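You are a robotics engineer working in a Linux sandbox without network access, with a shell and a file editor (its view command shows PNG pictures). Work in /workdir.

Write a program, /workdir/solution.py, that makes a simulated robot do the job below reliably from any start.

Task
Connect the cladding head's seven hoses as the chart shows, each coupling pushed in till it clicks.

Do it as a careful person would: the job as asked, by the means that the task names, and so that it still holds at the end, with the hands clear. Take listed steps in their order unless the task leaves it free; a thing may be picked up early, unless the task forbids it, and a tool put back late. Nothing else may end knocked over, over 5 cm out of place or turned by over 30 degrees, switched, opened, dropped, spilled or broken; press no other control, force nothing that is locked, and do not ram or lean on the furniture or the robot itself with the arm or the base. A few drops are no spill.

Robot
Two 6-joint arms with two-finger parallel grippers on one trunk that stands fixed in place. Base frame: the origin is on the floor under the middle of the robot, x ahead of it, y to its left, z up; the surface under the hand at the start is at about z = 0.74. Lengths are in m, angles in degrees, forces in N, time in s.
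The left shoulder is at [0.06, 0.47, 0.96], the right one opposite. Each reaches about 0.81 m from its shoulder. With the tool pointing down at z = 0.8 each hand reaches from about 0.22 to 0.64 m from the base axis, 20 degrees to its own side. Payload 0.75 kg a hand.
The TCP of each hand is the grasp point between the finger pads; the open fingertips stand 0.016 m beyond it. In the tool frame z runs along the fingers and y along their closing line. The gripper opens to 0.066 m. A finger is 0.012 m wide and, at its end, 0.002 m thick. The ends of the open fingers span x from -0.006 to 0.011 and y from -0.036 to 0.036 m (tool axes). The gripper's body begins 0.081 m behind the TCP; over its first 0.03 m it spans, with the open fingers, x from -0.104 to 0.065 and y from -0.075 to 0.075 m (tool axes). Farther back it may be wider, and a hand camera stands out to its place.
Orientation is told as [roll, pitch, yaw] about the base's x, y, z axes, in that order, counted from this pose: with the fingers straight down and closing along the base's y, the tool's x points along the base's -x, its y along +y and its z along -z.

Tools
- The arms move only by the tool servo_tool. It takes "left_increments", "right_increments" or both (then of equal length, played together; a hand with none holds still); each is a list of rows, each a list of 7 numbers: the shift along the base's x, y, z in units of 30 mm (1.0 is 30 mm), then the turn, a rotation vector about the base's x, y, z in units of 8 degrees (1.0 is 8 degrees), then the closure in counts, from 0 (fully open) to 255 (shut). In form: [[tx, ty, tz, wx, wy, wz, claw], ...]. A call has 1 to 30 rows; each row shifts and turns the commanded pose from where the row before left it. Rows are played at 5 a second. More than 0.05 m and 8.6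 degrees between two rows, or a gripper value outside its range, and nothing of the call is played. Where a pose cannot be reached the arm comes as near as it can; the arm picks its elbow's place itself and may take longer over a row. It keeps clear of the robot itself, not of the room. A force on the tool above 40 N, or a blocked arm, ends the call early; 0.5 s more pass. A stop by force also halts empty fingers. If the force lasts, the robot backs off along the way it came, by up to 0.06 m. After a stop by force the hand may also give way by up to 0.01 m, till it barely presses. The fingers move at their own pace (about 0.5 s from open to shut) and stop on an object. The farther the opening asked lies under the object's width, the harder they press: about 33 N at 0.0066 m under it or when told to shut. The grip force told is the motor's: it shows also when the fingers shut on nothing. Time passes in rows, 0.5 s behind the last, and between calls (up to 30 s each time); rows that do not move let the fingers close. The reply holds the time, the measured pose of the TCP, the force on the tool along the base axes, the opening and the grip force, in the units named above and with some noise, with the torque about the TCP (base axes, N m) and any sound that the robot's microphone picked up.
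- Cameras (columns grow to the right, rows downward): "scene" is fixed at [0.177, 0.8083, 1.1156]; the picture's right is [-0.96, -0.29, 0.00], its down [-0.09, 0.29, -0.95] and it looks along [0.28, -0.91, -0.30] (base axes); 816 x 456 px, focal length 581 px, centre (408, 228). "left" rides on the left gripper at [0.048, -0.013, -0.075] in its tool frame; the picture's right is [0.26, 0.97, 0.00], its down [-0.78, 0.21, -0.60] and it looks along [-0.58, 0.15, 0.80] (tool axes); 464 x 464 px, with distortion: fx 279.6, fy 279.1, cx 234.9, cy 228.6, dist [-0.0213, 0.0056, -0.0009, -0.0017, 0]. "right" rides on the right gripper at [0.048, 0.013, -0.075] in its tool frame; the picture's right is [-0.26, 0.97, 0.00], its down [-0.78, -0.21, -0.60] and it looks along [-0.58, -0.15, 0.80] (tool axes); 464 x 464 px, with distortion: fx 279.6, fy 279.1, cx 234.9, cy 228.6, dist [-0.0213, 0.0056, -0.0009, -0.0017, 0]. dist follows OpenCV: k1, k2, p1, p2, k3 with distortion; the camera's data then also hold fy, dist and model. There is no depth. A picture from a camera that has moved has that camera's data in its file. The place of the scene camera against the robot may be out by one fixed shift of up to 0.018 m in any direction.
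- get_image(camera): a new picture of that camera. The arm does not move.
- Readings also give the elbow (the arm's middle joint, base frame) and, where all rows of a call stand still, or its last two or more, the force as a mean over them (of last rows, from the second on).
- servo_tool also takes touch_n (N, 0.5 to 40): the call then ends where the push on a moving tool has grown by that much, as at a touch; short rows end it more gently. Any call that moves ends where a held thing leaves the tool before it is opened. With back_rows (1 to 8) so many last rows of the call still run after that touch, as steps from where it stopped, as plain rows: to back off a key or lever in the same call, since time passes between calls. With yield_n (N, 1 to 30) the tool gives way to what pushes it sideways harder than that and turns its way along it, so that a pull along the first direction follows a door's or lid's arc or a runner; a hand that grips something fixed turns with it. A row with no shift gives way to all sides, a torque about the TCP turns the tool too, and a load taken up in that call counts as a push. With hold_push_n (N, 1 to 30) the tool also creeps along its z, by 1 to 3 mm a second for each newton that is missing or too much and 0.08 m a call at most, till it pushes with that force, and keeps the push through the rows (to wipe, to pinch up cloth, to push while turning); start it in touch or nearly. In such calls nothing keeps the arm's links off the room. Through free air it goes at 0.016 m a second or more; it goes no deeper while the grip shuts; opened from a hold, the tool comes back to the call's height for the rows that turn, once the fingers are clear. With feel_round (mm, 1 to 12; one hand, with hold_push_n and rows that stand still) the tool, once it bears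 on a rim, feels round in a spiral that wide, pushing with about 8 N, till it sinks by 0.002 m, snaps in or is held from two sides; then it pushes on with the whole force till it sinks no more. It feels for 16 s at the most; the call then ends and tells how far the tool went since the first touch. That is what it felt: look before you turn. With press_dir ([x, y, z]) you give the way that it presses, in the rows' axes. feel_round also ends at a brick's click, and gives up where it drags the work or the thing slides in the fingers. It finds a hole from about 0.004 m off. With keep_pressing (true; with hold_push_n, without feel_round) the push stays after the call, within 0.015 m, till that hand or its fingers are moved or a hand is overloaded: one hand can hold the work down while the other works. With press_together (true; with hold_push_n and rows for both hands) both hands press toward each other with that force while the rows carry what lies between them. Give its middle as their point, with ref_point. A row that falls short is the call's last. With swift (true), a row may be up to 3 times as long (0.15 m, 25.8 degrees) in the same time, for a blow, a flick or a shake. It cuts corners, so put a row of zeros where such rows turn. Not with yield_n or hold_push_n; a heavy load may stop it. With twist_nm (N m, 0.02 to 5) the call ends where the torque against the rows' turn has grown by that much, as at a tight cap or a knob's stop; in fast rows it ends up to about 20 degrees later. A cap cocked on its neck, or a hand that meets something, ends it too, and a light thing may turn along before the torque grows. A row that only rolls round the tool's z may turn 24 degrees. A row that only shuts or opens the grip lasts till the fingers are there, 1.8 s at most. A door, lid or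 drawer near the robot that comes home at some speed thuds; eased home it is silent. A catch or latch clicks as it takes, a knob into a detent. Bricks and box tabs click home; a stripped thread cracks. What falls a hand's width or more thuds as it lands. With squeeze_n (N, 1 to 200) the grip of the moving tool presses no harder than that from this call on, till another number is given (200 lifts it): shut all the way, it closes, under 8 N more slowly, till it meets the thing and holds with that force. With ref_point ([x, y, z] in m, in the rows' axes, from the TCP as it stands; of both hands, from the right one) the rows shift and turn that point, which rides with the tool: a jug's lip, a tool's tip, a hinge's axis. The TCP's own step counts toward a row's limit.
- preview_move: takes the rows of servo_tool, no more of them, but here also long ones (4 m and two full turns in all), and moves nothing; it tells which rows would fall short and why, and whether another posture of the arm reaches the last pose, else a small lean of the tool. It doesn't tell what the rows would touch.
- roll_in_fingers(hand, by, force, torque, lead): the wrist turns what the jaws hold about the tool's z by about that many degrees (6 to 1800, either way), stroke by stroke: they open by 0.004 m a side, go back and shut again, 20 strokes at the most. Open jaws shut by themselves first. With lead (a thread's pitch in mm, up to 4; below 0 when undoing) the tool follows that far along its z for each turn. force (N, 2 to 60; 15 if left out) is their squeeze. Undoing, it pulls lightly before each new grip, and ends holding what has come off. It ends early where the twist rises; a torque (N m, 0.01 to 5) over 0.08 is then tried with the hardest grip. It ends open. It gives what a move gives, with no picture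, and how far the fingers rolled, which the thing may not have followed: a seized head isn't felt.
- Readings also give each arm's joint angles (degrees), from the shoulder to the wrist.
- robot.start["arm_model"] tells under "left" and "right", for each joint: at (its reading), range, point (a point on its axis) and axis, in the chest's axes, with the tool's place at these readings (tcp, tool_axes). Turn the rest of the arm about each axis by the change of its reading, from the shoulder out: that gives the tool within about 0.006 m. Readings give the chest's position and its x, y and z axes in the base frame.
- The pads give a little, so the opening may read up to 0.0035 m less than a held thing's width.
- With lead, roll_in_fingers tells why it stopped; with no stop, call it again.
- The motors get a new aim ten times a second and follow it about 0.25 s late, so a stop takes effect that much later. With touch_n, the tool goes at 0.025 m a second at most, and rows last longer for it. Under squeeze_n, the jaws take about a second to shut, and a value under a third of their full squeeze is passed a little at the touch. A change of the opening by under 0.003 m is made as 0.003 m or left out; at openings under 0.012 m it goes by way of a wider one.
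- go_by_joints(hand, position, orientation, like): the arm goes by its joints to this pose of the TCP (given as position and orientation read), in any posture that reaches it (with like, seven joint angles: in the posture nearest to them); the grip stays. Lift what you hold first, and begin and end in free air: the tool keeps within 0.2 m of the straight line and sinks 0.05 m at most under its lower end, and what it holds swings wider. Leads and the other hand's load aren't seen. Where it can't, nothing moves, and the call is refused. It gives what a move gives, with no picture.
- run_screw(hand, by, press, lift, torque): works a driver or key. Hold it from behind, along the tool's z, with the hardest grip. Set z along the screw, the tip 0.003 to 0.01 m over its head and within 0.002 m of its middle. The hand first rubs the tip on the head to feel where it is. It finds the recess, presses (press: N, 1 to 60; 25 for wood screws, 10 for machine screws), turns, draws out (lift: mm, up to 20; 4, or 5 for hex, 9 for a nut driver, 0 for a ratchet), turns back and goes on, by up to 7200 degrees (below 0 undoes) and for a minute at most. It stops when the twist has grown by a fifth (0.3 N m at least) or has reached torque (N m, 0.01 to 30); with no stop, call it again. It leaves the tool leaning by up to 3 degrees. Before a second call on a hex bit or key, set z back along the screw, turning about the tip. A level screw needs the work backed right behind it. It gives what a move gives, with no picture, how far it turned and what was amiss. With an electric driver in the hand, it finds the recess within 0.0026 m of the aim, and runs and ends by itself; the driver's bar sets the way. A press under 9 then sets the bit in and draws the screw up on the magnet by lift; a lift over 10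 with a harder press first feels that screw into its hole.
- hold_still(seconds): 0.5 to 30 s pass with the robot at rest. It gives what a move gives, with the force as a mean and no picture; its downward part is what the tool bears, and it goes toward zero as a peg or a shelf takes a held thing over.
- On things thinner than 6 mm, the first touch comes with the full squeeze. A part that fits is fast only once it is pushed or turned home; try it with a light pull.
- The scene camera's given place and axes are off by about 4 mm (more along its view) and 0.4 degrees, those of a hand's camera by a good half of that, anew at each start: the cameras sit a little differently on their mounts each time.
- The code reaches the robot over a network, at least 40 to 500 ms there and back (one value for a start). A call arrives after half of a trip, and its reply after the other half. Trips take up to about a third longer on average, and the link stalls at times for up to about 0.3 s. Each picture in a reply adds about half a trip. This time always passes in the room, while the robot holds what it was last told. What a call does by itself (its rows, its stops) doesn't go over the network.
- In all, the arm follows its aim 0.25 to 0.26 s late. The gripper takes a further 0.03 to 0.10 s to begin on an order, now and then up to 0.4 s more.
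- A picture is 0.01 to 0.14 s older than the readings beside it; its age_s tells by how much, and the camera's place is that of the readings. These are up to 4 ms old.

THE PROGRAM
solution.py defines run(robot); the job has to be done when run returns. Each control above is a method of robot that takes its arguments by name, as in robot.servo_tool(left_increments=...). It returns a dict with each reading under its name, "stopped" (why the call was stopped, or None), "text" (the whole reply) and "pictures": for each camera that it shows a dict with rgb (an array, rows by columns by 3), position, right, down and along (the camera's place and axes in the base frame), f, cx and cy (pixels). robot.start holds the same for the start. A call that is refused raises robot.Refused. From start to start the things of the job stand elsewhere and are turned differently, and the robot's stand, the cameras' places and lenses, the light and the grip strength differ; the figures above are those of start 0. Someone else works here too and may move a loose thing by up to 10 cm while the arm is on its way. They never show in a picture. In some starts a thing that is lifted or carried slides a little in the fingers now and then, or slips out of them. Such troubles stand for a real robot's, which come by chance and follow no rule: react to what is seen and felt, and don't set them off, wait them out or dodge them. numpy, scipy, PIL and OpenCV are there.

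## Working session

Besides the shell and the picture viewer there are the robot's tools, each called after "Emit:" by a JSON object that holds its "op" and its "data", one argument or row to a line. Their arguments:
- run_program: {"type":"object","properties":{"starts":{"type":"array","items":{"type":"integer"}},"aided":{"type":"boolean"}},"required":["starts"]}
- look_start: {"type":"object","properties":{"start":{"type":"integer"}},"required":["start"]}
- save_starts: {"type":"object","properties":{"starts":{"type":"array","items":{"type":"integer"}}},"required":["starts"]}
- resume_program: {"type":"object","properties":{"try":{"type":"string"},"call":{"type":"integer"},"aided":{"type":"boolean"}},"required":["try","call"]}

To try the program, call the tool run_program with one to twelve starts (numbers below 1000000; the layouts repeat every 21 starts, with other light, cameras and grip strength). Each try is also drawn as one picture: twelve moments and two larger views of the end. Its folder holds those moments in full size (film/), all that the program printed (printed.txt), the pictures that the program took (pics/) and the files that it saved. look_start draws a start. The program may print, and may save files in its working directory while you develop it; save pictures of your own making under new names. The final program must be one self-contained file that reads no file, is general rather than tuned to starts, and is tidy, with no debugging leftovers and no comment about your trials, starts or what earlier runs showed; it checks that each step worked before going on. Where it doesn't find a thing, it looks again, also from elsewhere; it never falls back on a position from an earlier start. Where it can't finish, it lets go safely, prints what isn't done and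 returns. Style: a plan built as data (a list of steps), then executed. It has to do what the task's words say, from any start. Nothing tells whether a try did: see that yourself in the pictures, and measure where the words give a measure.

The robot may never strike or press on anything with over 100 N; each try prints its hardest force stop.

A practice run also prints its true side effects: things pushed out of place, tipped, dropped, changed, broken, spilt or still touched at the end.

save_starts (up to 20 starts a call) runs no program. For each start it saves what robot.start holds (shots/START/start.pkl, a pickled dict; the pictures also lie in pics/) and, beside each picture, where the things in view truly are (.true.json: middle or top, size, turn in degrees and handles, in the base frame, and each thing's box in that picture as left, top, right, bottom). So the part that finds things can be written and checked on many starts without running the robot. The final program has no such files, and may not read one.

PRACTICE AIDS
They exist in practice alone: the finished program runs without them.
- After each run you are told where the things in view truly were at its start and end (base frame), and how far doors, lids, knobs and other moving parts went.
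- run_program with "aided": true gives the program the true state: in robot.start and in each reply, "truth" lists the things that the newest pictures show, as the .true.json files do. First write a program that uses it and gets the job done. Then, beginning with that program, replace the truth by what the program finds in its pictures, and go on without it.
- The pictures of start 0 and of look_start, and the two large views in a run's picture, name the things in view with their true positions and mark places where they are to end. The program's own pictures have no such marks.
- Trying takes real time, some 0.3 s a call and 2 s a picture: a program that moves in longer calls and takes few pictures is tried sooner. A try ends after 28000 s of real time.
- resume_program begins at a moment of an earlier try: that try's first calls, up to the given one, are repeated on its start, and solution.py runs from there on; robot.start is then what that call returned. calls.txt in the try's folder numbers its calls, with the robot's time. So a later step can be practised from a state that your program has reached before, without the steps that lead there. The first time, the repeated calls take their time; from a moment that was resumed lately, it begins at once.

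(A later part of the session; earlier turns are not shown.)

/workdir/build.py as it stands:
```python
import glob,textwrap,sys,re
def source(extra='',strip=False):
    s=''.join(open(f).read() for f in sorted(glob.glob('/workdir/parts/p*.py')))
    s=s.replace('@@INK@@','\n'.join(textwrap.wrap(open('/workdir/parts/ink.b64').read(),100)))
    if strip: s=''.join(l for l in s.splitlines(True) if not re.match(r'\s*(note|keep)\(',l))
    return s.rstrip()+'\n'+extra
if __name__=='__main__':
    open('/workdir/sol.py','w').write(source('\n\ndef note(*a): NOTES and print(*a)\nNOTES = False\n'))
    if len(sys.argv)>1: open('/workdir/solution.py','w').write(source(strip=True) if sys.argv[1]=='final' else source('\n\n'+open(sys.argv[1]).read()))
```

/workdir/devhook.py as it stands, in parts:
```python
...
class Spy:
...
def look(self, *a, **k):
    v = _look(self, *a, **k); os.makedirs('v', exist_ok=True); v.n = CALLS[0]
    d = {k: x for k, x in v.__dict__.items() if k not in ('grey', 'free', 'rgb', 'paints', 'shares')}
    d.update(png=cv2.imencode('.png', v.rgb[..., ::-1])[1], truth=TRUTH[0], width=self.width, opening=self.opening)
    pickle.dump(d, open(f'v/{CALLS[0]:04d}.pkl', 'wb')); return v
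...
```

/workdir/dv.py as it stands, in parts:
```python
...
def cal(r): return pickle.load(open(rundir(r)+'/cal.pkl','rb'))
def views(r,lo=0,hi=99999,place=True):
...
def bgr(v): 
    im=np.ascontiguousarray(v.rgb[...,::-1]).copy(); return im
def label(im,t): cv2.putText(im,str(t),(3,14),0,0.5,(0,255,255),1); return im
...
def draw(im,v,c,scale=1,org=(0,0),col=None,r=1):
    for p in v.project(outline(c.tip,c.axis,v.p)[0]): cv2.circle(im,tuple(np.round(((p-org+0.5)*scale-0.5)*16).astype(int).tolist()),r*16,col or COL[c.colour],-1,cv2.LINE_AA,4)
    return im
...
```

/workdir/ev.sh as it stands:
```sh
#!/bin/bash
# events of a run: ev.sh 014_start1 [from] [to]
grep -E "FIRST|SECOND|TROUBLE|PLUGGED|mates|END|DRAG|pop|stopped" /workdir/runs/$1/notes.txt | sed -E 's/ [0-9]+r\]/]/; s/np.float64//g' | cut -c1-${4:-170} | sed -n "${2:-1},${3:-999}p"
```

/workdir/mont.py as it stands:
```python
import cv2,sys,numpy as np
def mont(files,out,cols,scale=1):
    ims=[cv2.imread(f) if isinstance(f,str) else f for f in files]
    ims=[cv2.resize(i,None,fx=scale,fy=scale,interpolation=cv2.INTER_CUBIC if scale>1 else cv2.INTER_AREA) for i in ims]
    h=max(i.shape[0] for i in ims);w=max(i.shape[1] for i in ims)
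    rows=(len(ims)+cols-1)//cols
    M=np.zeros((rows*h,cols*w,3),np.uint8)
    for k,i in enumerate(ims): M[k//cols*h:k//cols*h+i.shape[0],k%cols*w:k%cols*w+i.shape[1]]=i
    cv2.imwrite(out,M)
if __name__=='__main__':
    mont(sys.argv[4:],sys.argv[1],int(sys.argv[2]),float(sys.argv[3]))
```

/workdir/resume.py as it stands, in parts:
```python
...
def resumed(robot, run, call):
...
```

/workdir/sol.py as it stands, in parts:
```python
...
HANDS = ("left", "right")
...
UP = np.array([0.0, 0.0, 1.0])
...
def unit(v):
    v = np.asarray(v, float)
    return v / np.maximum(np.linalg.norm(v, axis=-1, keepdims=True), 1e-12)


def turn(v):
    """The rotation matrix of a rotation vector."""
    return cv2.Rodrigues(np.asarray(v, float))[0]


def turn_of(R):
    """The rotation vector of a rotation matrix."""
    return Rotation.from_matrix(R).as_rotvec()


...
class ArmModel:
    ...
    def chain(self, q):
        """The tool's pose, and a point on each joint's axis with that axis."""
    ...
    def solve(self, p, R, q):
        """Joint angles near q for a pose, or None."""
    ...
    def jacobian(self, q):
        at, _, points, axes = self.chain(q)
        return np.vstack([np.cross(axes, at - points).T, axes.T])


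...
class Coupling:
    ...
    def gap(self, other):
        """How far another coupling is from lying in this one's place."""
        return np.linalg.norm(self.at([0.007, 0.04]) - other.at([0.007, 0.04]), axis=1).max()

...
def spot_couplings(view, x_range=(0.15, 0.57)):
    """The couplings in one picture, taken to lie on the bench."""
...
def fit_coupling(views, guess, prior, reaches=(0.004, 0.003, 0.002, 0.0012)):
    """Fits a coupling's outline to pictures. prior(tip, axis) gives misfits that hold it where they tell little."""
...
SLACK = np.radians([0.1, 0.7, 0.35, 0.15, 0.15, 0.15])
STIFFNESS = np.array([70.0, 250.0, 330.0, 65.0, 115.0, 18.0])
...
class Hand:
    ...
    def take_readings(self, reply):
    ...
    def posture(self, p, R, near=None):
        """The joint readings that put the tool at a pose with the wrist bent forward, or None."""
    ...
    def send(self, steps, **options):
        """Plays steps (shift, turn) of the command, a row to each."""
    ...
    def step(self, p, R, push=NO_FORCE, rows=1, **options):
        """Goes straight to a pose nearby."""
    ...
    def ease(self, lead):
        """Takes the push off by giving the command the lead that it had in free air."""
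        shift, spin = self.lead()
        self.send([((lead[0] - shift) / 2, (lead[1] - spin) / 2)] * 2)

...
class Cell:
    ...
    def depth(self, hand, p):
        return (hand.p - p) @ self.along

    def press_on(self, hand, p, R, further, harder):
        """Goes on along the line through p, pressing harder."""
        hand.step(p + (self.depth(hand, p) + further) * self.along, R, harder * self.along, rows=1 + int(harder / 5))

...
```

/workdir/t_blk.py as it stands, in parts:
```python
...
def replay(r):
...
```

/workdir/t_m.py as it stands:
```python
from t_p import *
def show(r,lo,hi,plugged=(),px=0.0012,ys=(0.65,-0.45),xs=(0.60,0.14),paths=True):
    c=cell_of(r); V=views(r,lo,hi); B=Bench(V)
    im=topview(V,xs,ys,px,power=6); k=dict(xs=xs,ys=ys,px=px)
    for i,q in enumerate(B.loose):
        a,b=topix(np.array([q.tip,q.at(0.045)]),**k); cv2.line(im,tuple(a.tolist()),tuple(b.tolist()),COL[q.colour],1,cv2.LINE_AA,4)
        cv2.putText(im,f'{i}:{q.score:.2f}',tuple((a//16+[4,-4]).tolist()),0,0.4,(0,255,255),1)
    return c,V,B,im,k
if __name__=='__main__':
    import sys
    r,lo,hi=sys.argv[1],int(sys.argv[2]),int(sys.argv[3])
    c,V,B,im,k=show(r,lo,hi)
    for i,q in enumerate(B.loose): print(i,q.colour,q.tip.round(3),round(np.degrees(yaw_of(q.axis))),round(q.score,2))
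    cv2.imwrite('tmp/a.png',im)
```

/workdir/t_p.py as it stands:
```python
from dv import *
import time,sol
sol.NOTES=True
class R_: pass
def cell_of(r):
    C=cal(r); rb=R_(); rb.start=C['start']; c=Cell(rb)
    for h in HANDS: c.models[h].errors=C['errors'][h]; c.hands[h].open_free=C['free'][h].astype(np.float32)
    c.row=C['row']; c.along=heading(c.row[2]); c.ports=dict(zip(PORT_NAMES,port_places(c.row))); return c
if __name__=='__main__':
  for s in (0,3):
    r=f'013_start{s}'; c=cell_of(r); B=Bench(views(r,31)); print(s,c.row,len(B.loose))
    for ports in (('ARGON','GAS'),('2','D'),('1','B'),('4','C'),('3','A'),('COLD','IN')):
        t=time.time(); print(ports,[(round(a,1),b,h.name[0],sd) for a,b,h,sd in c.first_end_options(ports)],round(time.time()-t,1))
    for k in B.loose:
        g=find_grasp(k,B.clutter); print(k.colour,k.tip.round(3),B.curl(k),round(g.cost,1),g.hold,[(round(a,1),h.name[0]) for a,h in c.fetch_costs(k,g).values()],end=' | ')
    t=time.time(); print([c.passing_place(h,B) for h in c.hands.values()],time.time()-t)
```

Emit:
{"op": "resume_program", "data": {
  "try": "014_start2",
  "call": 76
}}

```text
start 2: the program ran to its end; ended at 95 s after 5 calls; force stops 0; side effects: hs green hose is still touched; picture: runs/017_start2/film.png
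truly, at the start (base frame, m): white hose middle [0.321, 0.402, 0.744]; white hose coupling middle [0.416, 0.484, 0.747], turned -62.0 degrees; white hose coupling middle [0.442, 0.437, 0.747], turned -62.0 degrees; white hose middle [0.285, 0.325, 0.746]; white hose coupling middle [0.399, 0.353, 0.749], turned 114.0 degrees; white hose coupling middle [0.408, 0.323, 0.747], turned 82.0 degrees; white hose middle [0.386, 0.06, 0.744]; white hose coupling middle [0.502, 0.109, 0.747], turned -78.0 degrees; white hose coupling middle [0.513, 0.056, 0.747], turned -81.0 degrees; white hose middle [0.384, -0.172, 0.744]; white hose coupling middle [0.474, -0.085, 0.747], turned -58.0 degrees; white hose coupling middle [0.503, -0.131, 0.747], turned -58.0 degrees; blue hose middle [0.309, -0.026, 0.744]; blue hose coupling middle [0.427, 0.006, 0.747], turned -88.0 degrees; blue hose coupling middle [0.434, -0.024, 0.747], turned -78.0 degrees; red hose middle [0.429, -0.313, 0.744]
truly, at the end (base frame, m): white hose middle [0.321, 0.402, 0.744]; white hose coupling middle [0.416, 0.484, 0.747], turned -62.0 degrees; white hose coupling middle [0.442, 0.437, 0.747], turned -62.0 degrees; white hose middle [0.285, 0.325, 0.746]; white hose coupling middle [0.399, 0.353, 0.749], turned 114.0 degrees; white hose coupling middle [0.408, 0.323, 0.747], turned 82.0 degrees; white hose middle [0.386, 0.06, 0.744]; white hose coupling middle [0.502, 0.109, 0.747], turned -78.0 degrees; white hose coupling middle [0.513, 0.056, 0.747], turned -81.0 degrees; white hose middle [0.384, -0.172, 0.744]; white hose coupling middle [0.474, -0.085, 0.747], turned -58.0 degrees; white hose coupling middle [0.503, -0.131, 0.747], turned -58.0 degrees; blue hose middle [0.312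, -0.042, 0.744]; blue hose coupling middle [0.427, 0.007, 0.747], turned -80.0 degrees; blue hose coupling middle [0.432, -0.025, 0.747], turned -68.0 degrees; red hose middle [0.429, -0.313, 0.744]
swift [ 4.4 -0.7  1.5] [-21.9   8.3  -1.1] lead 74.0 tau1 6.8  None 0.0045
swift [ 5.2 -1.5  1.1] [-23.6   5.8   0.4] lead 84.0 tau1 8.7  None 0.0045
swift [ 3.  -2.2 -0.8] [-4.9  4.5  1.4] lead 0.0 tau1 0.4  stopped in row 1 (left hand): the arm was blocked; the commanded pose  0.0045
```

```bash
cd /workdir && cat > exp9.py <<'EOF'
exec(open('/workdir/devhook.py').read()); exec(open('/workdir/resume.py').read())
def run(robot):
    cell = resumed(Spy(robot), '014_start2', 76); hand = cell.hands['left']; along = cell.along
    p, R, lead = hand.p, hand.R, hand.lead()
    def say(t):
        print(t, ((hand.p - p) * 1000).round(1), hand.force, 'lead', (np.linalg.norm(hand.lead()[0]) * 1000).round(), 'tau1', (hand.model.jacobian(hand.q)[:3, 0] @ hand.force).round(1), hand.heard, str(hand.stopped)[:70], hand.width); hand.heard = ''
    for _ in range(2): cell.press_on(hand, p, R, 0.0005, 6.0)
    hand.step(p + (cell.depth(hand, p) + 0.0005) * along, R, 2.5 * along); say('pre')
    J = hand.model.jacobian(hand.q)[:3]; d = unit(J[:, 0] * (J[:, 0] @ along)); print(d)
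    Z = [(np.zeros(3), np.zeros(3))]
    for n in (8, 10, 11, 12, 13, 14, 16, 18):
        hand.send(Z * 15, hold_push_n=n, press_dir=[*map(float, d)]); say(f'hold {n} {-hand.force @ d:.1f}')
        if hand.stopped: break
EOF
python3 build.py exp9.py
```

```text
(no output)
```

Emit:
{"op": "resume_program", "data": {
  "try": "014_start2",
  "call": 76,
  "aided": true
}}

```text
start 2: the program ran to its end; ended at 113 s after 9 calls; force stops 0; side effects: hs green hose is still touched; picture: runs/018_start2/film.png
truly, at the start (base frame, m): white hose middle [0.321, 0.402, 0.744]; white hose coupling middle [0.416, 0.484, 0.747], turned -62.0 degrees; white hose coupling middle [0.442, 0.437, 0.747], turned -62.0 degrees; white hose middle [0.285, 0.325, 0.746]; white hose coupling middle [0.399, 0.353, 0.749], turned 114.0 degrees; white hose coupling middle [0.408, 0.323, 0.747], turned 82.0 degrees; white hose middle [0.386, 0.06, 0.744]; white hose coupling middle [0.502, 0.109, 0.747], turned -78.0 degrees; white hose coupling middle [0.513, 0.056, 0.747], turned -81.0 degrees; white hose middle [0.384, -0.172, 0.744]; white hose coupling middle [0.474, -0.085, 0.747], turned -58.0 degrees; white hose coupling middle [0.503, -0.131, 0.747], turned -58.0 degrees; blue hose middle [0.309, -0.026, 0.744]; blue hose coupling middle [0.427, 0.006, 0.747], turned -88.0 degrees; blue hose coupling middle [0.434, -0.024, 0.747], turned -78.0 degrees; red hose middle [0.429, -0.313, 0.744]
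truly, at the end (base frame, m): white hose middle [0.321, 0.402, 0.744]; white hose coupling middle [0.416, 0.484, 0.747], turned -62.0 degrees; white hose coupling middle [0.442, 0.437, 0.747], turned -62.0 degrees; white hose middle [0.285, 0.325, 0.746]; white hose coupling middle [0.399, 0.353, 0.749], turned 114.0 degrees; white hose coupling middle [0.408, 0.323, 0.747], turned 82.0 degrees; white hose middle [0.386, 0.06, 0.744]; white hose coupling middle [0.502, 0.109, 0.747], turned -78.0 degrees; white hose coupling middle [0.513, 0.056, 0.747], turned -81.0 degrees; white hose middle [0.384, -0.172, 0.744]; white hose coupling middle [0.474, -0.085, 0.747], turned -58.0 degrees; white hose coupling middle [0.503, -0.131, 0.747], turned -58.0 degrees; blue hose middle [0.312, -0.042, 0.744]; blue hose coupling middle [0.427, 0.007, 0.747], turned -80.0 degrees; blue hose coupling middle [0.432, -0.025, 0.747], turned -68.0 degrees; red hose middle [0.429, -0.313, 0.744]
pre [ 4.5 -0.3  1.7] [-22.2   6.8  -1.3] lead 73.0 tau1 7.6  None 0.0045
[0.7325 0.6808 0.    ]
hold 8 9.0 [ 4.4 -1.4  0.9] [-16.3   4.3  -0.2] lead 74.0 tau1 5.9  None 0.0045
hold 10 8.8 [ 4.  -1.6  0.8] [-17.7   6.1  -1.5] lead 75.0 tau1 5.8  None 0.0045
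hold 11 10.7 [ 4.2 -1.2  1.2] [-22.    8.   -2.2] lead 74.0 tau1 7.0  None 0.0045
hold 12 12.2 [ 4.6 -1.3  0.9] [-24.3   8.2  -1.2] lead 74.0 tau1 8.0  None 0.0045
hold 13 13.2 [ 5.1 -1.4  0.7] [-25.2   7.7  -0.9] lead 74.0 tau1 8.6  None 0.0044
hold 14 -0.6 [ 2.  -2.4  0.1] [-3.1  4.2  0.1] lead 0.0 tau1 -0.4  stopped in row 9 (left hand): the arm was blocked; the commanded pose  0.0044
```

```bash
cd /workdir && cat > t_blk2.py <<'EOF'
from t_blk import *
for r in sys.argv[1:]:
    D=replay(r); C=cal(r)
    for h in HANDS:
        ok=[];bl=[]
        for d in D:
            if d['h']!=h or 'hold_push_n' in d['kw'] or 'thud' in str(d['heard']): continue
            if d['stopped'] and 'blocked' not in d['stopped']: continue
            if d['stopped'] or d['f'][0]<-15:
                t=d['t0'] if d['stopped'] else d['t1']
                qa=d['M'].solve(*d['aim'],d['q0']); qt=d['M'].solve(*t,d['q0'])
                if qa is None or qt is None: continue
                tau=abs(d['M'].jacobian(qt)[:3,0]@d['f']+d['rep'][f'{h}_wrist_torque'][2]*d['M'].jacobian(qt)[5,0])
                (bl if d['stopped'] else ok).append((round(abs(np.degrees(qa-qt)[0]),1),round(np.linalg.norm(d['aim'][0]-t[0])*1000),round(tau,1) if not d['stopped'] else d['n']))
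        print(r,h,'off',np.degrees(C['errors'][h][0]).round(2),'ok',[tuple(map(float,x)) for x in sorted(ok)[-3:]],'blocked',[tuple(map(float,x)) for x in sorted(bl)[:3]])
EOF
python3 t_blk2.py 014_start1 014_start2 014_start15 014_start20; python3 - <<'EOF'
import pickle
from dv import *
v=views('014_start2',83,83)[0]; print(v.truth[:3] if v.truth else None)
EOF
```

```text
014_start1 left off -0.48 ok [(7.0, 78.0, 8.4), (7.6, 86.0, 10.2), (7.8, 89.0, 9.0)] blocked [(0.0, 5.0, 511.0), (8.3, 92.0, 656.0), (9.2, 106.0, 410.0)]
014_start1 right off -1.17 ok [(6.7, 75.0, 7.4), (7.1, 76.0, 7.4), (8.0, 91.0, 8.5)] blocked [(9.4, 107.0, 905.0)]
014_start2 left off 0.61 ok [(6.8, 78.0, 9.5), (6.9, 86.0, 7.6), (7.0, 84.0, 8.5)] blocked [(8.1, 96.0, 105.0), (8.4, 103.0, 80.0), (8.5, 103.0, 93.0)]
014_start2 right off 0.3 ok [(6.7, 81.0, 8.0), (7.0, 78.0, 8.0), (7.4, 90.0, 8.9)] blocked [(7.6, 90.0, 1186.0), (7.8, 95.0, 1222.0), (8.2, 90.0, 1076.0)]
014_start15 left off 0.17 ok [(7.4, 86.0, 9.1), (7.4, 86.0, 9.2), (7.6, 88.0, 8.2)] blocked [(0.1, 9.0, 469.0), (7.6, 92.0, 536.0), (8.3, 103.0, 346.0)]
014_start15 right off -0.15 ok [(6.8, 75.0, 8.2), (7.0, 86.0, 8.5), (7.6, 85.0, 9.4)] blocked [(0.2, 9.0, 963.0), (8.3, 101.0, 795.0)]
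014_start20 left off -0.92 ok [(7.3, 84.0, 8.2), (7.4, 86.0, 8.8), (7.5, 85.0, 9.0)] blocked [(0.5, 7.0, 554.0), (7.9, 87.0, 344.0), (8.5, 98.0, 539.0)]
014_start20 right off 0.42 ok [(6.8, 81.0, 9.0), (6.9, 87.0, 8.3), (7.1, 87.0, 8.8)] blocked [(7.3, 89.0, 1292.0), (7.4, 85.0, 1317.0), (7.8, 91.0, 1330.0)]
[{'name': 'white hose', 'centre': [0.321, 0.402, 0.744], 'corners': [[0.242, 0.386, 0.743], [0.265, 0.348, 0.743], [0.419, 0.425, 0.747], [0.393, 0.472, 0.747]], 'top_z': 0.747}, {'name': 'white hose coupling', 'centre': [0.416, 0.484, 0.747], 'size': [0.014, 0.014, 0.042], 'yaw': -62.0, 'tilt': 90, 'foot_top_z': [0.74, 0.754]}, {'name': 'white hose coupling', 'centre': [0.442, 0.437, 0.747], 'size': [0.014, 0.014, 0.042], 'yaw': -62.0, 'tilt': 90, 'foot_top_z': [0.74, 0.754]}]
```

```bash
cd /workdir && cat > exp9.py <<'EOF'
exec(open('/workdir/devhook.py').read()); exec(open('/workdir/resume.py').read())
def run(robot):
    cell = resumed(Spy(robot), '014_start2', 76); hand = cell.hands['left']; along = cell.along
    p, R, lead = hand.p, hand.R, hand.lead()
    def say(t):
        print(t, ((hand.p - p) * 1000).round(1), hand.force, 'lead', (np.linalg.norm(hand.lead()[0]) * 1000).round(), 'tau1', (hand.model.jacobian(hand.q)[:3, 0] @ hand.force).round(1), hand.heard, str(hand.stopped)[:70], hand.width)
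    Z = [(np.zeros(3), np.zeros(3))]
    def thrust(force, further):
        q = hand.posture(p + (cell.depth(hand, p) + further) * along, R, hand.q)
        give = hand.model.jacobian(hand.q)[:3].T @ (force * along) / STIFFNESS
        a, b = hand.model.chain(hand.q + hand.slack), hand.model.chain(q + np.clip(hand.slack + 4 * (q - hand.q), -SLACK, SLACK) + give)
        shift, spin = b[0] - a[0], turn_of(b[1] @ a[1].T); hand.aim = hand.aim[0] + shift, turn(spin) @ hand.aim[1]
        hand.take_readings(hand.robot.servo_tool(**{f'{hand.name}_increments': [[*map(float, shift / 0.03), *map(float, np.degrees(spin) / 8), 255]]}, swift=True))
        if hand.stopped: hand.aim, hand.slack = hand.told, np.zeros(6)
    hand.send(Z * 2, squeeze_n=4); say('light')
    for force in (8, 12, 16, 20):
        thrust(force, 0.010); say(f'thrust {force}'); 
        if not hand.stopped: hand.look(); hand.ease(lead)
        say('eased')
        if 'snap' in hand.heard: break
        for _ in range(4):
            if cell.depth(hand, p) > 0.001: hand.step(p, R, -2 * along)
        say('back'); lead = hand.lead()
EOF
python3 build.py exp9.py
```

```text
(no output)
```

Emit:
{"op": "resume_program", "data": {
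  "try": "014_start2",
  "call": 76,
  "aided": true
}}

```text
start 2: the program ran to its end; ended at 101 s after 16 calls; force stops 0; side effects: hs green hose is still touched; picture: runs/019_start2/film.png
truly, at the start (base frame, m): white hose middle [0.321, 0.402, 0.744]; white hose coupling middle [0.416, 0.484, 0.747], turned -62.0 degrees; white hose coupling middle [0.442, 0.437, 0.747], turned -62.0 degrees; white hose middle [0.285, 0.325, 0.746]; white hose coupling middle [0.399, 0.353, 0.749], turned 114.0 degrees; white hose coupling middle [0.408, 0.323, 0.747], turned 82.0 degrees; white hose middle [0.386, 0.06, 0.744]; white hose coupling middle [0.502, 0.109, 0.747], turned -78.0 degrees; white hose coupling middle [0.513, 0.056, 0.747], turned -81.0 degrees; white hose middle [0.384, -0.172, 0.744]; white hose coupling middle [0.474, -0.085, 0.747], turned -58.0 degrees; white hose coupling middle [0.503, -0.131, 0.747], turned -58.0 degrees; blue hose middle [0.309, -0.026, 0.744]; blue hose coupling middle [0.427, 0.006, 0.747], turned -88.0 degrees; blue hose coupling middle [0.434, -0.024, 0.747], turned -78.0 degrees; red hose middle [0.429, -0.313, 0.744]
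truly, at the end (base frame, m): white hose middle [0.321, 0.402, 0.744]; white hose coupling middle [0.416, 0.484, 0.747], turned -62.0 degrees; white hose coupling middle [0.442, 0.437, 0.747], turned -62.0 degrees; white hose middle [0.285, 0.325, 0.746]; white hose coupling middle [0.399, 0.353, 0.749], turned 114.0 degrees; white hose coupling middle [0.408, 0.323, 0.747], turned 82.0 degrees; white hose middle [0.386, 0.06, 0.744]; white hose coupling middle [0.502, 0.109, 0.747], turned -78.0 degrees; white hose coupling middle [0.513, 0.056, 0.747], turned -81.0 degrees; white hose middle [0.384, -0.172, 0.744]; white hose coupling middle [0.474, -0.085, 0.747], turned -58.0 degrees; white hose coupling middle [0.503, -0.131, 0.747], turned -58.0 degrees; blue hose middle [0.312, -0.042, 0.744]; blue hose coupling middle [0.427, 0.007, 0.747], turned -80.0 degrees; blue hose coupling middle [0.432, -0.025, 0.747], turned -68.0 degrees; red hose middle [0.429, -0.313, 0.744]
light [-0.  -0.1  0.1] [-1.7  1.3  0.4] lead 26.0 tau1 0.2  None 0.0054
thrust 8 [ 3.2 -1.2  2. ] [-17.1   7.8  -2.5] lead 54.0 tau1 4.7  None 0.0054
eased [ 1.7 -1.   1.2] [-3.7  3.4 -2.3] lead 28.0 tau1 0.3  None 0.0054
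back [ 0.5 -1.4  0.2] [ 3.1 -0.9 -4.4] lead 32.0 tau1 -1.1  None 0.0054
thrust 12 [ 3.7 -2.1  0.7] [-20.2   8.2  -3.3] lead 65.0 tau1 6.0  None 0.0054
eased [ 1.7 -2.3  0.6] [-3.5  2.8 -4.3] lead 32.0 tau1 0.4  None 0.0054
back [ 0.2 -1.4  0.1] [ 5.1 -2.  -4.1] lead 32.0 tau1 -1.6  None 0.0054
thrust 16 [ 3.8 -1.   1.8] [-19.7   7.8  -2.7] lead 75.0 tau1 6.0  None 0.0054
eased [ 0.6 -1.9  0.8] [ 2.1  1.1 -3.3] lead 32.0 tau1 -1.5  None 0.0054
back [ 0.6 -1.9  0.8] [ 2.1  1.1 -3.3] lead 32.0 tau1 -1.5  None 0.0054
thrust 20 [ 5.1 -1.2  1.5] [-24.6   6.8  -4.9] lead 96.0 tau1 8.7  None 0.0054
eased [ 2.2 -1.8  0.7] [-4.6  4.2 -0.6] lead 0.0 tau1 0.3  stopped in row 2 (left hand): the arm was blocked (hand on something o 0.0054
back [ 0.6  0.9 -3.7] [ 4.7 -3.4 -0.8] lead 14.0 tau1 -0.7  None 0.0054
```

```bash
cd /workdir && cat > exp9.py <<'EOF'
exec(open('/workdir/devhook.py').read()); exec(open('/workdir/resume.py').read())
def run(robot):
    cell = resumed(Spy(robot), '014_start2', 76); hand = cell.hands['left']; along = cell.along; M = hand.model
    p, R, lead = hand.p, hand.R, hand.lead()
    tau = lambda: (M.jacobian(hand.q)[:3, 0] @ hand.force)
    def say(t):
        print(t, ((hand.p - p) * 1000).round(1), hand.force, 'tau1', tau().round(1), 'lag', np.degrees(M.solve(*hand.aim, hand.q) - hand.q).round(1), hand.heard, str(hand.stopped)[:70], hand.width)
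    def wiggle(shift, spin, cycles=2):
        qa = M.solve(*hand.aim, hand.q); pad = hand.p + hand.R @ [0.0034, 0, 0.0095]
        dq = hand.posture(pad + shift + turn(spin) @ (hand.p - pad), turn(spin) @ hand.R, hand.q) - hand.posture(hand.p, hand.R, hand.q)
        poses = [M.chain(qa + s * (dq + np.clip(4 * dq, -SLACK, SLACK))) for s in [0] + [1, 1, -1, -1] * cycles + [0]]
        hand.send([(b[0] - a[0], turn_of(b[1] @ a[1].T)) for a, b in zip(poses, poses[1:])])
    for _ in range(2): cell.press_on(hand, p, R, 0.0005, 6.0)
    say('pre')
    for _ in range(3):
        lag = abs(np.degrees(M.solve(*hand.aim, hand.q) - hand.q)[0])
        cell.press_on(hand, p, R, 0.0, (6.9 - lag) * 2.5); say('pre')
    N = np.zeros(3); side = np.cross(UP, along)
    for name, shift, spin in (('roll', N, 0.12 * along), ('yaw', N, 0.08 * UP), ('z', 0.002 * UP, N), ('y', 0.002 * side, N), ('pitch', N, 0.08 * side), ('z', 0.004 * UP, N)):
        wiggle(shift, spin); say(name)
        if hand.stopped or 'snap' in hand.heard: break
EOF
python3 build.py exp9.py
```

```text
(no output)
```

Emit:
{"op": "resume_program", "data": {
  "try": "014_start2",
  "call": 76,
  "aided": true
}}

```text
start 2: the program ran to its end; ended at 97 s after 6 calls; force stops 0; side effects: hs green hose is still touched; picture: runs/020_start2/film.png
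truly, at the start (base frame, m): white hose middle [0.321, 0.402, 0.744]; white hose coupling middle [0.416, 0.484, 0.747], turned -62.0 degrees; white hose coupling middle [0.442, 0.437, 0.747], turned -62.0 degrees; white hose middle [0.285, 0.325, 0.746]; white hose coupling middle [0.399, 0.353, 0.749], turned 114.0 degrees; white hose coupling middle [0.408, 0.323, 0.747], turned 82.0 degrees; white hose middle [0.386, 0.06, 0.744]; white hose coupling middle [0.502, 0.109, 0.747], turned -78.0 degrees; white hose coupling middle [0.513, 0.056, 0.747], turned -81.0 degrees; white hose middle [0.384, -0.172, 0.744]; white hose coupling middle [0.474, -0.085, 0.747], turned -58.0 degrees; white hose coupling middle [0.503, -0.131, 0.747], turned -58.0 degrees; blue hose middle [0.309, -0.026, 0.744]; blue hose coupling middle [0.427, 0.006, 0.747], turned -88.0 degrees; blue hose coupling middle [0.434, -0.024, 0.747], turned -78.0 degrees; red hose middle [0.429, -0.313, 0.744]
truly, at the end (base frame, m): white hose middle [0.321, 0.402, 0.744]; white hose coupling middle [0.416, 0.484, 0.747], turned -62.0 degrees; white hose coupling middle [0.442, 0.437, 0.747], turned -62.0 degrees; white hose middle [0.285, 0.325, 0.746]; white hose coupling middle [0.399, 0.353, 0.749], turned 114.0 degrees; white hose coupling middle [0.408, 0.323, 0.747], turned 82.0 degrees; white hose middle [0.386, 0.06, 0.744]; white hose coupling middle [0.502, 0.109, 0.747], turned -78.0 degrees; white hose coupling middle [0.513, 0.056, 0.747], turned -81.0 degrees; white hose middle [0.384, -0.172, 0.744]; white hose coupling middle [0.474, -0.085, 0.747], turned -58.0 degrees; white hose coupling middle [0.503, -0.131, 0.747], turned -58.0 degrees; blue hose middle [0.312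, -0.042, 0.744]; blue hose coupling middle [0.427, 0.007, 0.747], turned -80.0 degrees; blue hose coupling middle [0.432, -0.025, 0.747], turned -68.0 degrees; red hose middle [0.429, -0.313, 0.744]
pre [ 2.7 -0.3  2.5] [-16.9   5.1  -4.1] tau1 5.8 lag [-4.9 -0.2 -2.9  0.1 -0.2 -0.7]  None 0.0045
pre [ 4.5 -0.5  1.9] [-22.    7.4  -1.6] tau1 7.2 lag [-6.5 -0.  -3.4 -0.6 -0.6 -0.4]  None 0.0045
pre [ 5.7 -1.4  0.3] [-25.6   7.2   0. ] tau1 9.0 lag [-7.1 -0.1 -3.1 -0.  -0.9 -1.1]  None 0.0045
pre [ 5.3 -1.3 -0. ] [-20.    2.7  -0.9] tau1 8.4 lag [-7.1 -0.7 -2.2  0.1 -0.6 -1.2]  None 0.0045
roll [9.4 4.1 0.2] [-20.6   1.2  -4.6] tau1 9.2 lag [-6.4 -0.3 -3.1 -0.8  0.  -0.7] snap None 0.0045
```

```bash
cd /workdir && cat > exp9.py <<'EOF'
exec(open('/workdir/devhook.py').read()); exec(open('/workdir/resume.py').read())
def run(robot):
    cell = resumed(Spy(robot), '014_start2', 76); hand = cell.hands['left']; along = cell.along; M = hand.model
    p, R, lead = hand.p, hand.R, hand.lead()
    tau = lambda: (M.jacobian(hand.q)[:3, 0] @ hand.force)
    def say(t):
        print(t, ((hand.p - p) * 1000).round(1), hand.force, 'tau1', tau().round(1), 'lag', np.degrees(M.solve(*hand.aim, hand.q) - hand.q).round(1), hand.heard, str(hand.stopped)[:70], hand.width)
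    def wiggle(shift, spin, cycles=2):
        qa = M.solve(*hand.aim, hand.q); pad = hand.p + hand.R @ [0.0034, 0, 0.0095]
        dq = hand.posture(pad + shift + turn(spin) @ (hand.p - pad), turn(spin) @ hand.R, hand.q) - hand.posture(hand.p, hand.R, hand.q)
        poses = [M.chain(qa + s * (dq + np.clip(4 * dq, -SLACK, SLACK))) for s in [0] + [1, 1, -1, -1] * cycles + [0]]
        hand.send([(b[0] - a[0], turn_of(b[1] @ a[1].T)) for a, b in zip(poses, poses[1:])])
        return dq
    for _ in range(1): cell.press_on(hand, p, R, 0.0005, 6.0)
    say('pre'); N = np.zeros(3); side = np.cross(UP, along)
    for want in np.arange(4, 7.2, 0.5):
        lag = abs(np.degrees(M.solve(*hand.aim, hand.q) - hand.q)[0])
        cell.press_on(hand, p, R, 0.0, (want - lag) * 2.5); say('pre')
        dq = wiggle(N, 0.12 * along); say('roll')
        if hand.stopped or 'snap' in hand.heard: break
    print(np.degrees(dq))
EOF
python3 build.py exp9.py
```

```text
(no output)
```

Emit:
{"op": "resume_program", "data": {
  "try": "014_start2",
  "call": 76,
  "aided": true
}}

```text
start 2: the program ran to its end; ended at 98 s after 5 calls; force stops 0; side effects: hs green hose is still touched; picture: runs/021_start2/film.png
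truly, at the start (base frame, m): white hose middle [0.321, 0.402, 0.744]; white hose coupling middle [0.416, 0.484, 0.747], turned -62.0 degrees; white hose coupling middle [0.442, 0.437, 0.747], turned -62.0 degrees; white hose middle [0.285, 0.325, 0.746]; white hose coupling middle [0.399, 0.353, 0.749], turned 114.0 degrees; white hose coupling middle [0.408, 0.323, 0.747], turned 82.0 degrees; white hose middle [0.386, 0.06, 0.744]; white hose coupling middle [0.502, 0.109, 0.747], turned -78.0 degrees; white hose coupling middle [0.513, 0.056, 0.747], turned -81.0 degrees; white hose middle [0.384, -0.172, 0.744]; white hose coupling middle [0.474, -0.085, 0.747], turned -58.0 degrees; white hose coupling middle [0.503, -0.131, 0.747], turned -58.0 degrees; blue hose middle [0.309, -0.026, 0.744]; blue hose coupling middle [0.427, 0.006, 0.747], turned -88.0 degrees; blue hose coupling middle [0.434, -0.024, 0.747], turned -78.0 degrees; red hose middle [0.429, -0.313, 0.744]
truly, at the end (base frame, m): white hose middle [0.321, 0.402, 0.744]; white hose coupling middle [0.416, 0.484, 0.747], turned -62.0 degrees; white hose coupling middle [0.442, 0.437, 0.747], turned -62.0 degrees; white hose middle [0.285, 0.325, 0.746]; white hose coupling middle [0.399, 0.353, 0.749], turned 114.0 degrees; white hose coupling middle [0.408, 0.323, 0.747], turned 82.0 degrees; white hose middle [0.386, 0.06, 0.744]; white hose coupling middle [0.502, 0.109, 0.747], turned -78.0 degrees; white hose coupling middle [0.513, 0.056, 0.747], turned -81.0 degrees; white hose middle [0.384, -0.172, 0.744]; white hose coupling middle [0.474, -0.085, 0.747], turned -58.0 degrees; white hose coupling middle [0.503, -0.131, 0.747], turned -58.0 degrees; blue hose middle [0.312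, -0.042, 0.744]; blue hose coupling middle [0.427, 0.007, 0.747], turned -80.0 degrees; blue hose coupling middle [0.432, -0.025, 0.747], turned -68.0 degrees; red hose middle [0.429, -0.313, 0.744]
pre [ 1.5 -0.2  1.6] [-9.5  4.  -0.7] tau1 2.8 lag [-2.6 -0.9 -2.1  0.5 -0.  -0.7]  None 0.0045
pre [ 2.5 -0.8  2.2] [-10.4   1.9  -4. ] tau1 4.1 lag [-3.9 -0.3 -2.7  0.3  0.3 -0.5]  None 0.0045
roll [4.6 2.7 2.5] [-15.2   3.4  -4. ] tau1 5.7 lag [-3.5 -0.  -3.2 -0.2  0.5 -0.6]  None 0.0045
pre [5.6 0.1 1.1] [-18.3   7.   -1. ] tau1 5.6 lag [-4.2 -0.  -3.1 -0.3  0.  -0.6]  None 0.0045
roll [8.1 1.  1.9] [-17.2   4.8  -2.7] tau1 6.0 lag [-4.  -0.2 -2.6  0.  -0.3 -0.8] snap None 0.0044
[  1.6026   2.7783  -7.8702 -10.4391   8.7491   8.5766]
```

```bash
cd /workdir
python3 - <<'EOF'
from t_m import *
ims=[]
for r,lo,hi,at,n in (('014_start2',535,544,(0.437,0.277),547),('014_start2',549,572,(0.43,0.265),575),('014_start2',1309,1332,(0.415,-0.107),1335)):
    c,V,B,im,k=show(r,lo,hi,px=0.0006,ys=(at[1]+0.13,at[1]-0.13),xs=(at[0]+0.13,at[0]-0.13))
    v=views(r,n,n)[0]; q=min(B.loose,key=lambda q:np.linalg.norm(q.tip[:2]-at))
    print([(round(f.gap(q),3),round(f.score,2),f.colour) for f in spot_couplings(v)], q.score, fit_coupling([v],q,lying).score)
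    ims.append(np.vstack([cv2.resize(im,(440,440)),cv2.resize(draw(bgr(v),v,q),(440,440))]))
cv2.imwrite('tmp/a.png',np.hstack(ims))
EOF
```

```text
[] 0.7647058823529411 0.07556319236755371
[(np.float64(0.019), np.float32(0.76), 'white')] 0.7352941176470589 0.05960521277259378
[(np.float64(0.175), np.float32(0.54), 'green'), (np.float64(0.055), np.float32(0.51), 'green'), (np.float64(0.158), np.float32(0.51), 'white')] 0.33146047592163086 0.24178802265840418
```

View /workdir/tmp/a.png

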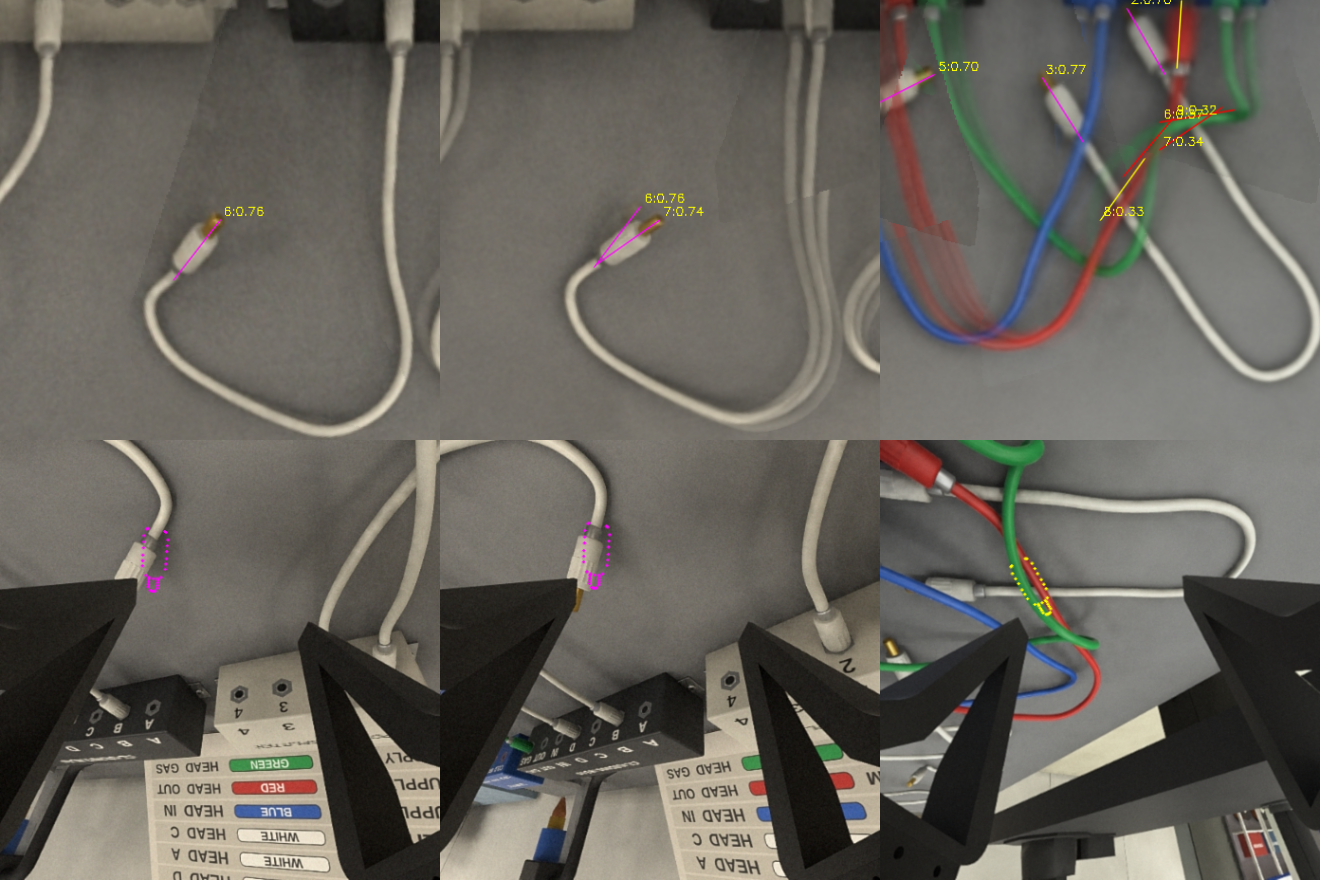

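```bash
cd /workdir && ./ev.sh 014_start20 1 999 150 | grep -v "blocked" | grep -v mates | sed -n 1,60p; grep -h thud runs/014_start{1,15,20}/notes.txt | cut -c1-260
```

```text
[41 52s] FIRST green GAS right side -1 curl -1 giver left cost 9.9 at [0.5045 0.163  0.7468] of 2
[68 86s] FIRST green GAS right side -1 curl -1 giver right cost 4.3 at [ 0.3759 -0.0928  0.7468] of 2
[112 131s] PLUGGED GAS
[123 141s] SECOND green ARGON right giver right cost 0.4 at [ 0.2873 -0.2767  0.7472] -91 dy -0.197
[168 187s] PLUGGED ARGON
[179 198s] FIRST white D left side 1 curl 1 giver left cost 1.7 at [0.4971 0.2497 0.7467] of 8
[236 256s] PLUGGED D
[247 266s] SECOND white 2 left giver left cost 0.1 at [0.2903 0.2566 0.7467] 103 dy 0.182
[291 313s] PLUGGED 2
[302 324s] FIRST white B left side 1 curl 1 giver left cost 0.8 at [0.4199 0.3636 0.7464] of 6
[348 374s] PLUGGED B
[359 384s] SECOND white 1 left giver left cost 0.1 at [0.2927 0.3348 0.7467] 104 dy 0.185
[405 432s] PLUGGED 1
[416 443s] FIRST white 4 left side -1 curl -1 giver left cost 2.1 at [0.5284 0.0723 0.747 ] of 4
[426 457s] TROUBLE the fingers missed the coupling's body
[439 470s] FIRST white C left side 1 curl 1 giver left cost 3.2 at [0.5338 0.0117 0.7468] of 4
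[526 558s]    >> stopped in row 5 (left hand): it sank and bears again, or is held from two sides; the commanded pose is now the measured one ['the le
[557 584s] PLUGGED C
[568 594s] SECOND white 4 left giver left cost 0.1 at [0.2975 0.2793 0.7467] 101 dy 0.167
[613 642s] PLUGGED 4
[624 652s] FIRST white 3 left side -1 curl -1 giver right cost 8.5 at [ 0.5296 -0.1546  0.7467] of 2
[651 684s] FIRST white 3 left side -1 curl -1 giver left cost 0.3 at [0.3649 0.0754 0.7465] of 2
[696 729s] PLUGGED 3
[707 739s] SECOND white A left giver left cost 0.1 at [0.2964 0.1178 0.747 ] -100 dy -0.161
[750 784s] PLUGGED A
[761 794s] FIRST blue IN right side -1 curl -1 giver right cost 4.2 at [ 0.4623 -0.038   0.7467] of 1
[840 874s] TROUBLE the coupling did not click
[852 885s] FIRST blue COLD right side 1 curl 1 giver right cost 4.7 at [ 0.3146 -0.2037  0.747 ] of 1
[865 906s]    >> stopped in row 24 (right hand): the held thing left the tool; the commanded pose is now the measured one ['heard: thud, thud', 'stopp
[865 906s] TROUBLE stopped in row 24 (right hand): the held thing left the tool; the commanded pose is now the measured one
[891 926s] FIRST blue COLD right side 1 curl 1 giver right cost 5.9 at [ 0.4888 -0.1391  0.747 ] of 1
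[909 952s] TROUBLE the coupling has shifted too far in the fingers
[938 977s] FIRST blue COLD right side 1 curl 1 giver right cost 5.7 at [ 0.4512 -0.1662  0.7465] of 1
[956 1002s] TROUBLE the coupling has shifted too far in the fingers
[985 1027s] FIRST blue COLD right side 1 curl 1 giver right cost 5.3 at [ 0.4423 -0.156   0.7464] of 1
[1003 1052s] TROUBLE the coupling has shifted too far in the fingers
[1032 1078s] FIRST blue COLD right side 1 curl 1 giver right cost 5.3 at [ 0.4421 -0.1569  0.7465] of 1
[1050 1103s] TROUBLE the coupling has shifted too far in the fingers
[1079 1129s] FIRST blue COLD right side 1 curl 1 giver right cost 5.8 at [ 0.443  -0.1597  0.7465] of 1
[1097 1154s] TROUBLE the coupling has shifted too far in the fingers
[1126 1181s] FIRST blue COLD right side 1 curl 1 giver right cost 5.0 at [ 0.4509 -0.1573  0.7472] of 1
[1144 1206s] TROUBLE the coupling has shifted too far in the fingers
[1173 1232s] FIRST blue COLD right side 1 curl 1 giver right cost 5.9 at [ 0.4474 -0.1581  0.7475] of 1
[1191 1258s] TROUBLE the coupling has shifted too far in the fingers
[1220 1283s] FIRST blue COLD right side 1 curl 1 giver right cost 5.0 at [ 0.4424 -0.161   0.7472] of 1
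[1238 1309s] TROUBLE the coupling has shifted too far in the fingers
[1253 1323s] FIRST red OUT right side -1 curl -1 giver right cost 3.3 at [ 0.4527 -0.278   0.747 ] of 2
[1334 1405s] TROUBLE the coupling did not click
[1345 1415s] FIRST red WARM right side 1 curl 1 giver right cost 3.6 at [ 0.2772 -0.2336  0.7469] of 1
[1358 1436s]    >> stopped in row 25 (right hand): the held thing left the tool; the commanded pose is now the measured one ['heard: thud', 'stopped i
[1358 1436s] TROUBLE stopped in row 25 (right hand): the held thing left the tool; the commanded pose is now the measured one
[1384 1457s] FIRST red WARM right side 1 curl 1 giver right cost 7.2 at [ 0.4829 -0.1499  0.7468] of 1
[1422 1502s] TROUBLE the coupling did not click
[1447 1522s] FIRST red WARM right side 1 curl 1 giver right cost 4.9 at [ 0.5327 -0.1967  0.7469] of 1
[1471 1552s] TROUBLE the coupling has shifted too far in the fingers
[1500 1578s] FIRST red WARM right side 1 curl 1 giver right cost 4.4 at [ 0.4233 -0.2275  0.7472] of 1
[1521 1606s] TROUBLE the coupling has shifted too far in the fingers
[1550 1632s] FIRST red WARM right side 1 curl 1 giver right cost 6.5 at [ 0.4093 -0.2132  0.7474] of 1
[1571 1660s] TROUBLE the coupling has shifted too far in the fingers
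[1600 1686s] FIRST red WARM right side 1 curl 1 giver right cost 5.3 at [ 0.4275 -0.2149  0.7474] of 1
[865 906s 1131r]    >> stopped in row 24 (right hand): the held thing left the tool; the commanded pose is now the measured one ['heard: thud, thud', 'stopped in row 24 (right hand): the held thing left the tool; the commanded pose is now the measured one']
[1358 1436s 1713r]    >> stopped in row 25 (right hand): the held thing left the tool; the commanded pose is now the measured one ['heard: thud', 'stopped in row 25 (right hand): the held thing left the tool; the commanded pose is now the measured one']
[1660 1754s 2103r]    >> stopped in row 14 (right hand): the held thing left the tool; the commanded pose is now the measured one ['heard: thud', 'stopped in row 14 (right hand): the held thing left the tool; the commanded pose is now the measured one']
```

```bash
cd /workdir && ./ev.sh 014_start1 1 999 130 | grep -B1 TROUBLE | grep -v "^--" | head -16; grep -B4 "missed" runs/014_start{1,20}/notes.txt | cut -d']' -f2- | sed 's/np.float64//g' | cut -c1-200 | grep -v SURVEY
```

```text
[206 216s] FIRST white D left side 1 curl 1 giver left cost 3.3 at [0.4103 0.4024 0.7473] of 8
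[247 260s] TROUBLE the coupling did not click
[342 355s]    >> stopped in row 1 (left hand): the held thing left the tool; the commanded pose is now the measured one ['stopped 
[342 355s] TROUBLE stopped in row 1 (left hand): the held thing left the tool; the commanded pose is now the measured one
[425 435s] FIRST white B left side 1 curl 1 giver left cost 3.8 at [ 0.4535 -0.0008  0.7466] of 6
[428 443s] TROUBLE the coupling is no longer where it lay
[440 453s] FIRST white B left side 1 curl 1 giver left cost 3.7 at [ 0.4532 -0.0014  0.7465] of 6
[443 462s] TROUBLE the coupling is no longer where it lay
[975 991s] FIRST red OUT right side -1 curl -1 giver right cost 4.1 at [ 0.5356 -0.2463  0.7468] of 2
[985 1004s] TROUBLE the fingers missed the coupling's body
[998 1016s] FIRST red OUT right side -1 curl -1 giver right cost 4.1 at [ 0.4813 -0.2744  0.7471] of 2
[1001 1022s] TROUBLE the coupling is no longer where it lay
[1026 1042s] FIRST red OUT right side -1 curl -1 giver right cost 3.0 at [ 0.48   -0.2741  0.7471] of 5
[1029 1050s] TROUBLE the coupling is no longer where it lay
[1054 1070s] FIRST red OUT right side -1 curl -1 giver right cost 2.8 at [ 0.4781 -0.2731  0.7471] of 5
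[1057 1078s] TROUBLE the coupling is no longer where it lay
 FIRST red OUT right side -1 curl -1 giver right cost 4.1 at [ 0.5356 -0.2463  0.7468] of 2
 take right red [ 0.535  -0.2473  0.7479] 8 slope 0.0 score 0.59 Grasp(hold=0.03, left=(0.015), right=(0.015), cost=(0.0008754543960094452))
    down [ 4.8 -0.8  5. ] [-6.5 -4.7 17.8]
 TROUBLE the fingers missed the coupling's body
--
 FIRST white 4 left side -1 curl -1 giver left cost 2.1 at [0.5284 0.0723 0.747 ] of 4
 take left white [0.5286 0.0713 0.7469] -2 slope -0.0 score 0.74 Grasp(hold=0.03, left=(0.015), right=(0.0088), cost=(3.62))
    down [ 0.1 -9.7 12. ] [-11.3   2.6  23.6]
 TROUBLE the fingers missed the coupling's body
```

```bash
cd /workdir && python3 - <<'EOF'
from dv import *
ims=[]
for r,lo,hi in (('014_start1',426,428),('014_start1',976,984),('014_start20',417,425),('014_start1',999,1001)):
    for v in views(r,lo,hi): ims.append(label(cv2.resize(bgr(v),(400,400)),f'{r[4:]} {v.n}'))
print(len(ims))
cv2.imwrite('tmp/a.png',np.vstack([np.hstack(ims[:3]),np.hstack(ims[3:6])]))
EOF
awk -F'[][ ]' '$2>=206 && $2<=247' runs/014_start1/notes.txt | sed -E 's/ [0-9]+s [0-9]+r\]/]/; s/np.float64//g' | cut -c1-110 | tail -18
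```

```text
6
[206] FIRST white D left side 1 curl 1 giver left cost 3.3 at [0.4103 0.4024 0.7473] of 8
[210] take left white [0.4108 0.405  0.75  ] 47 slope 0.12 score 0.78 Grasp(hold=0.03, left=(0.015), right=(0.
[214]    down [ 0.  -0.5  0.5] [-2.5  0.5  1.8]
[216]    held 0.0125 [-31.9   0.5  24. ] [-0.967 -0.019  0.256] 0.73
[223]    line D 0.028 moved [ 0.2 -0.  -0.3] -0.7 score 0.42 hole [0.2 0.7 0.2]
[226]    line D 0.013 moved [ 0.3 -0.  -0.6] -1.0 score 0.4 hole [0.3 0.5 0.3]
[229]    front [-2.4 -0.6 -0.1] [-3.4  2.7  1. ]
[231]       in [ 5.4  1.1 -0.1] [-5.8  4.3  1.4]
[232]       in [ 5.4 -0.2 -0.4] [-7.7  3.9  1.2]
[233]       in [ 5.4 -1.2 -0.8] [-11.5   5.3   2. ]
[234]       in [ 5.5 -1.9 -1.1] [-11.9   5.9   1.1]
[235]       in [ 5.5 -2.1 -1.1] [-12.1   2.5  -2.5]
[236]       in [ 5.4 -2.4 -1. ] [-11.7   0.1  -3. ]
[237]       in [ 5.6 -2.7 -1.3] [-12.4  -0.1  -1.7]
[239]    entered? 5.6 score 0.33 feel False eased [-2.2  1.9  0.4]
[244]    regrip [ 0.1 -0.1  0.5] 0.0 [ 4.4 -3.3 -1.6]
[246]       in port D 18.9 0.12
[247] TROUBLE the coupling did not click
```

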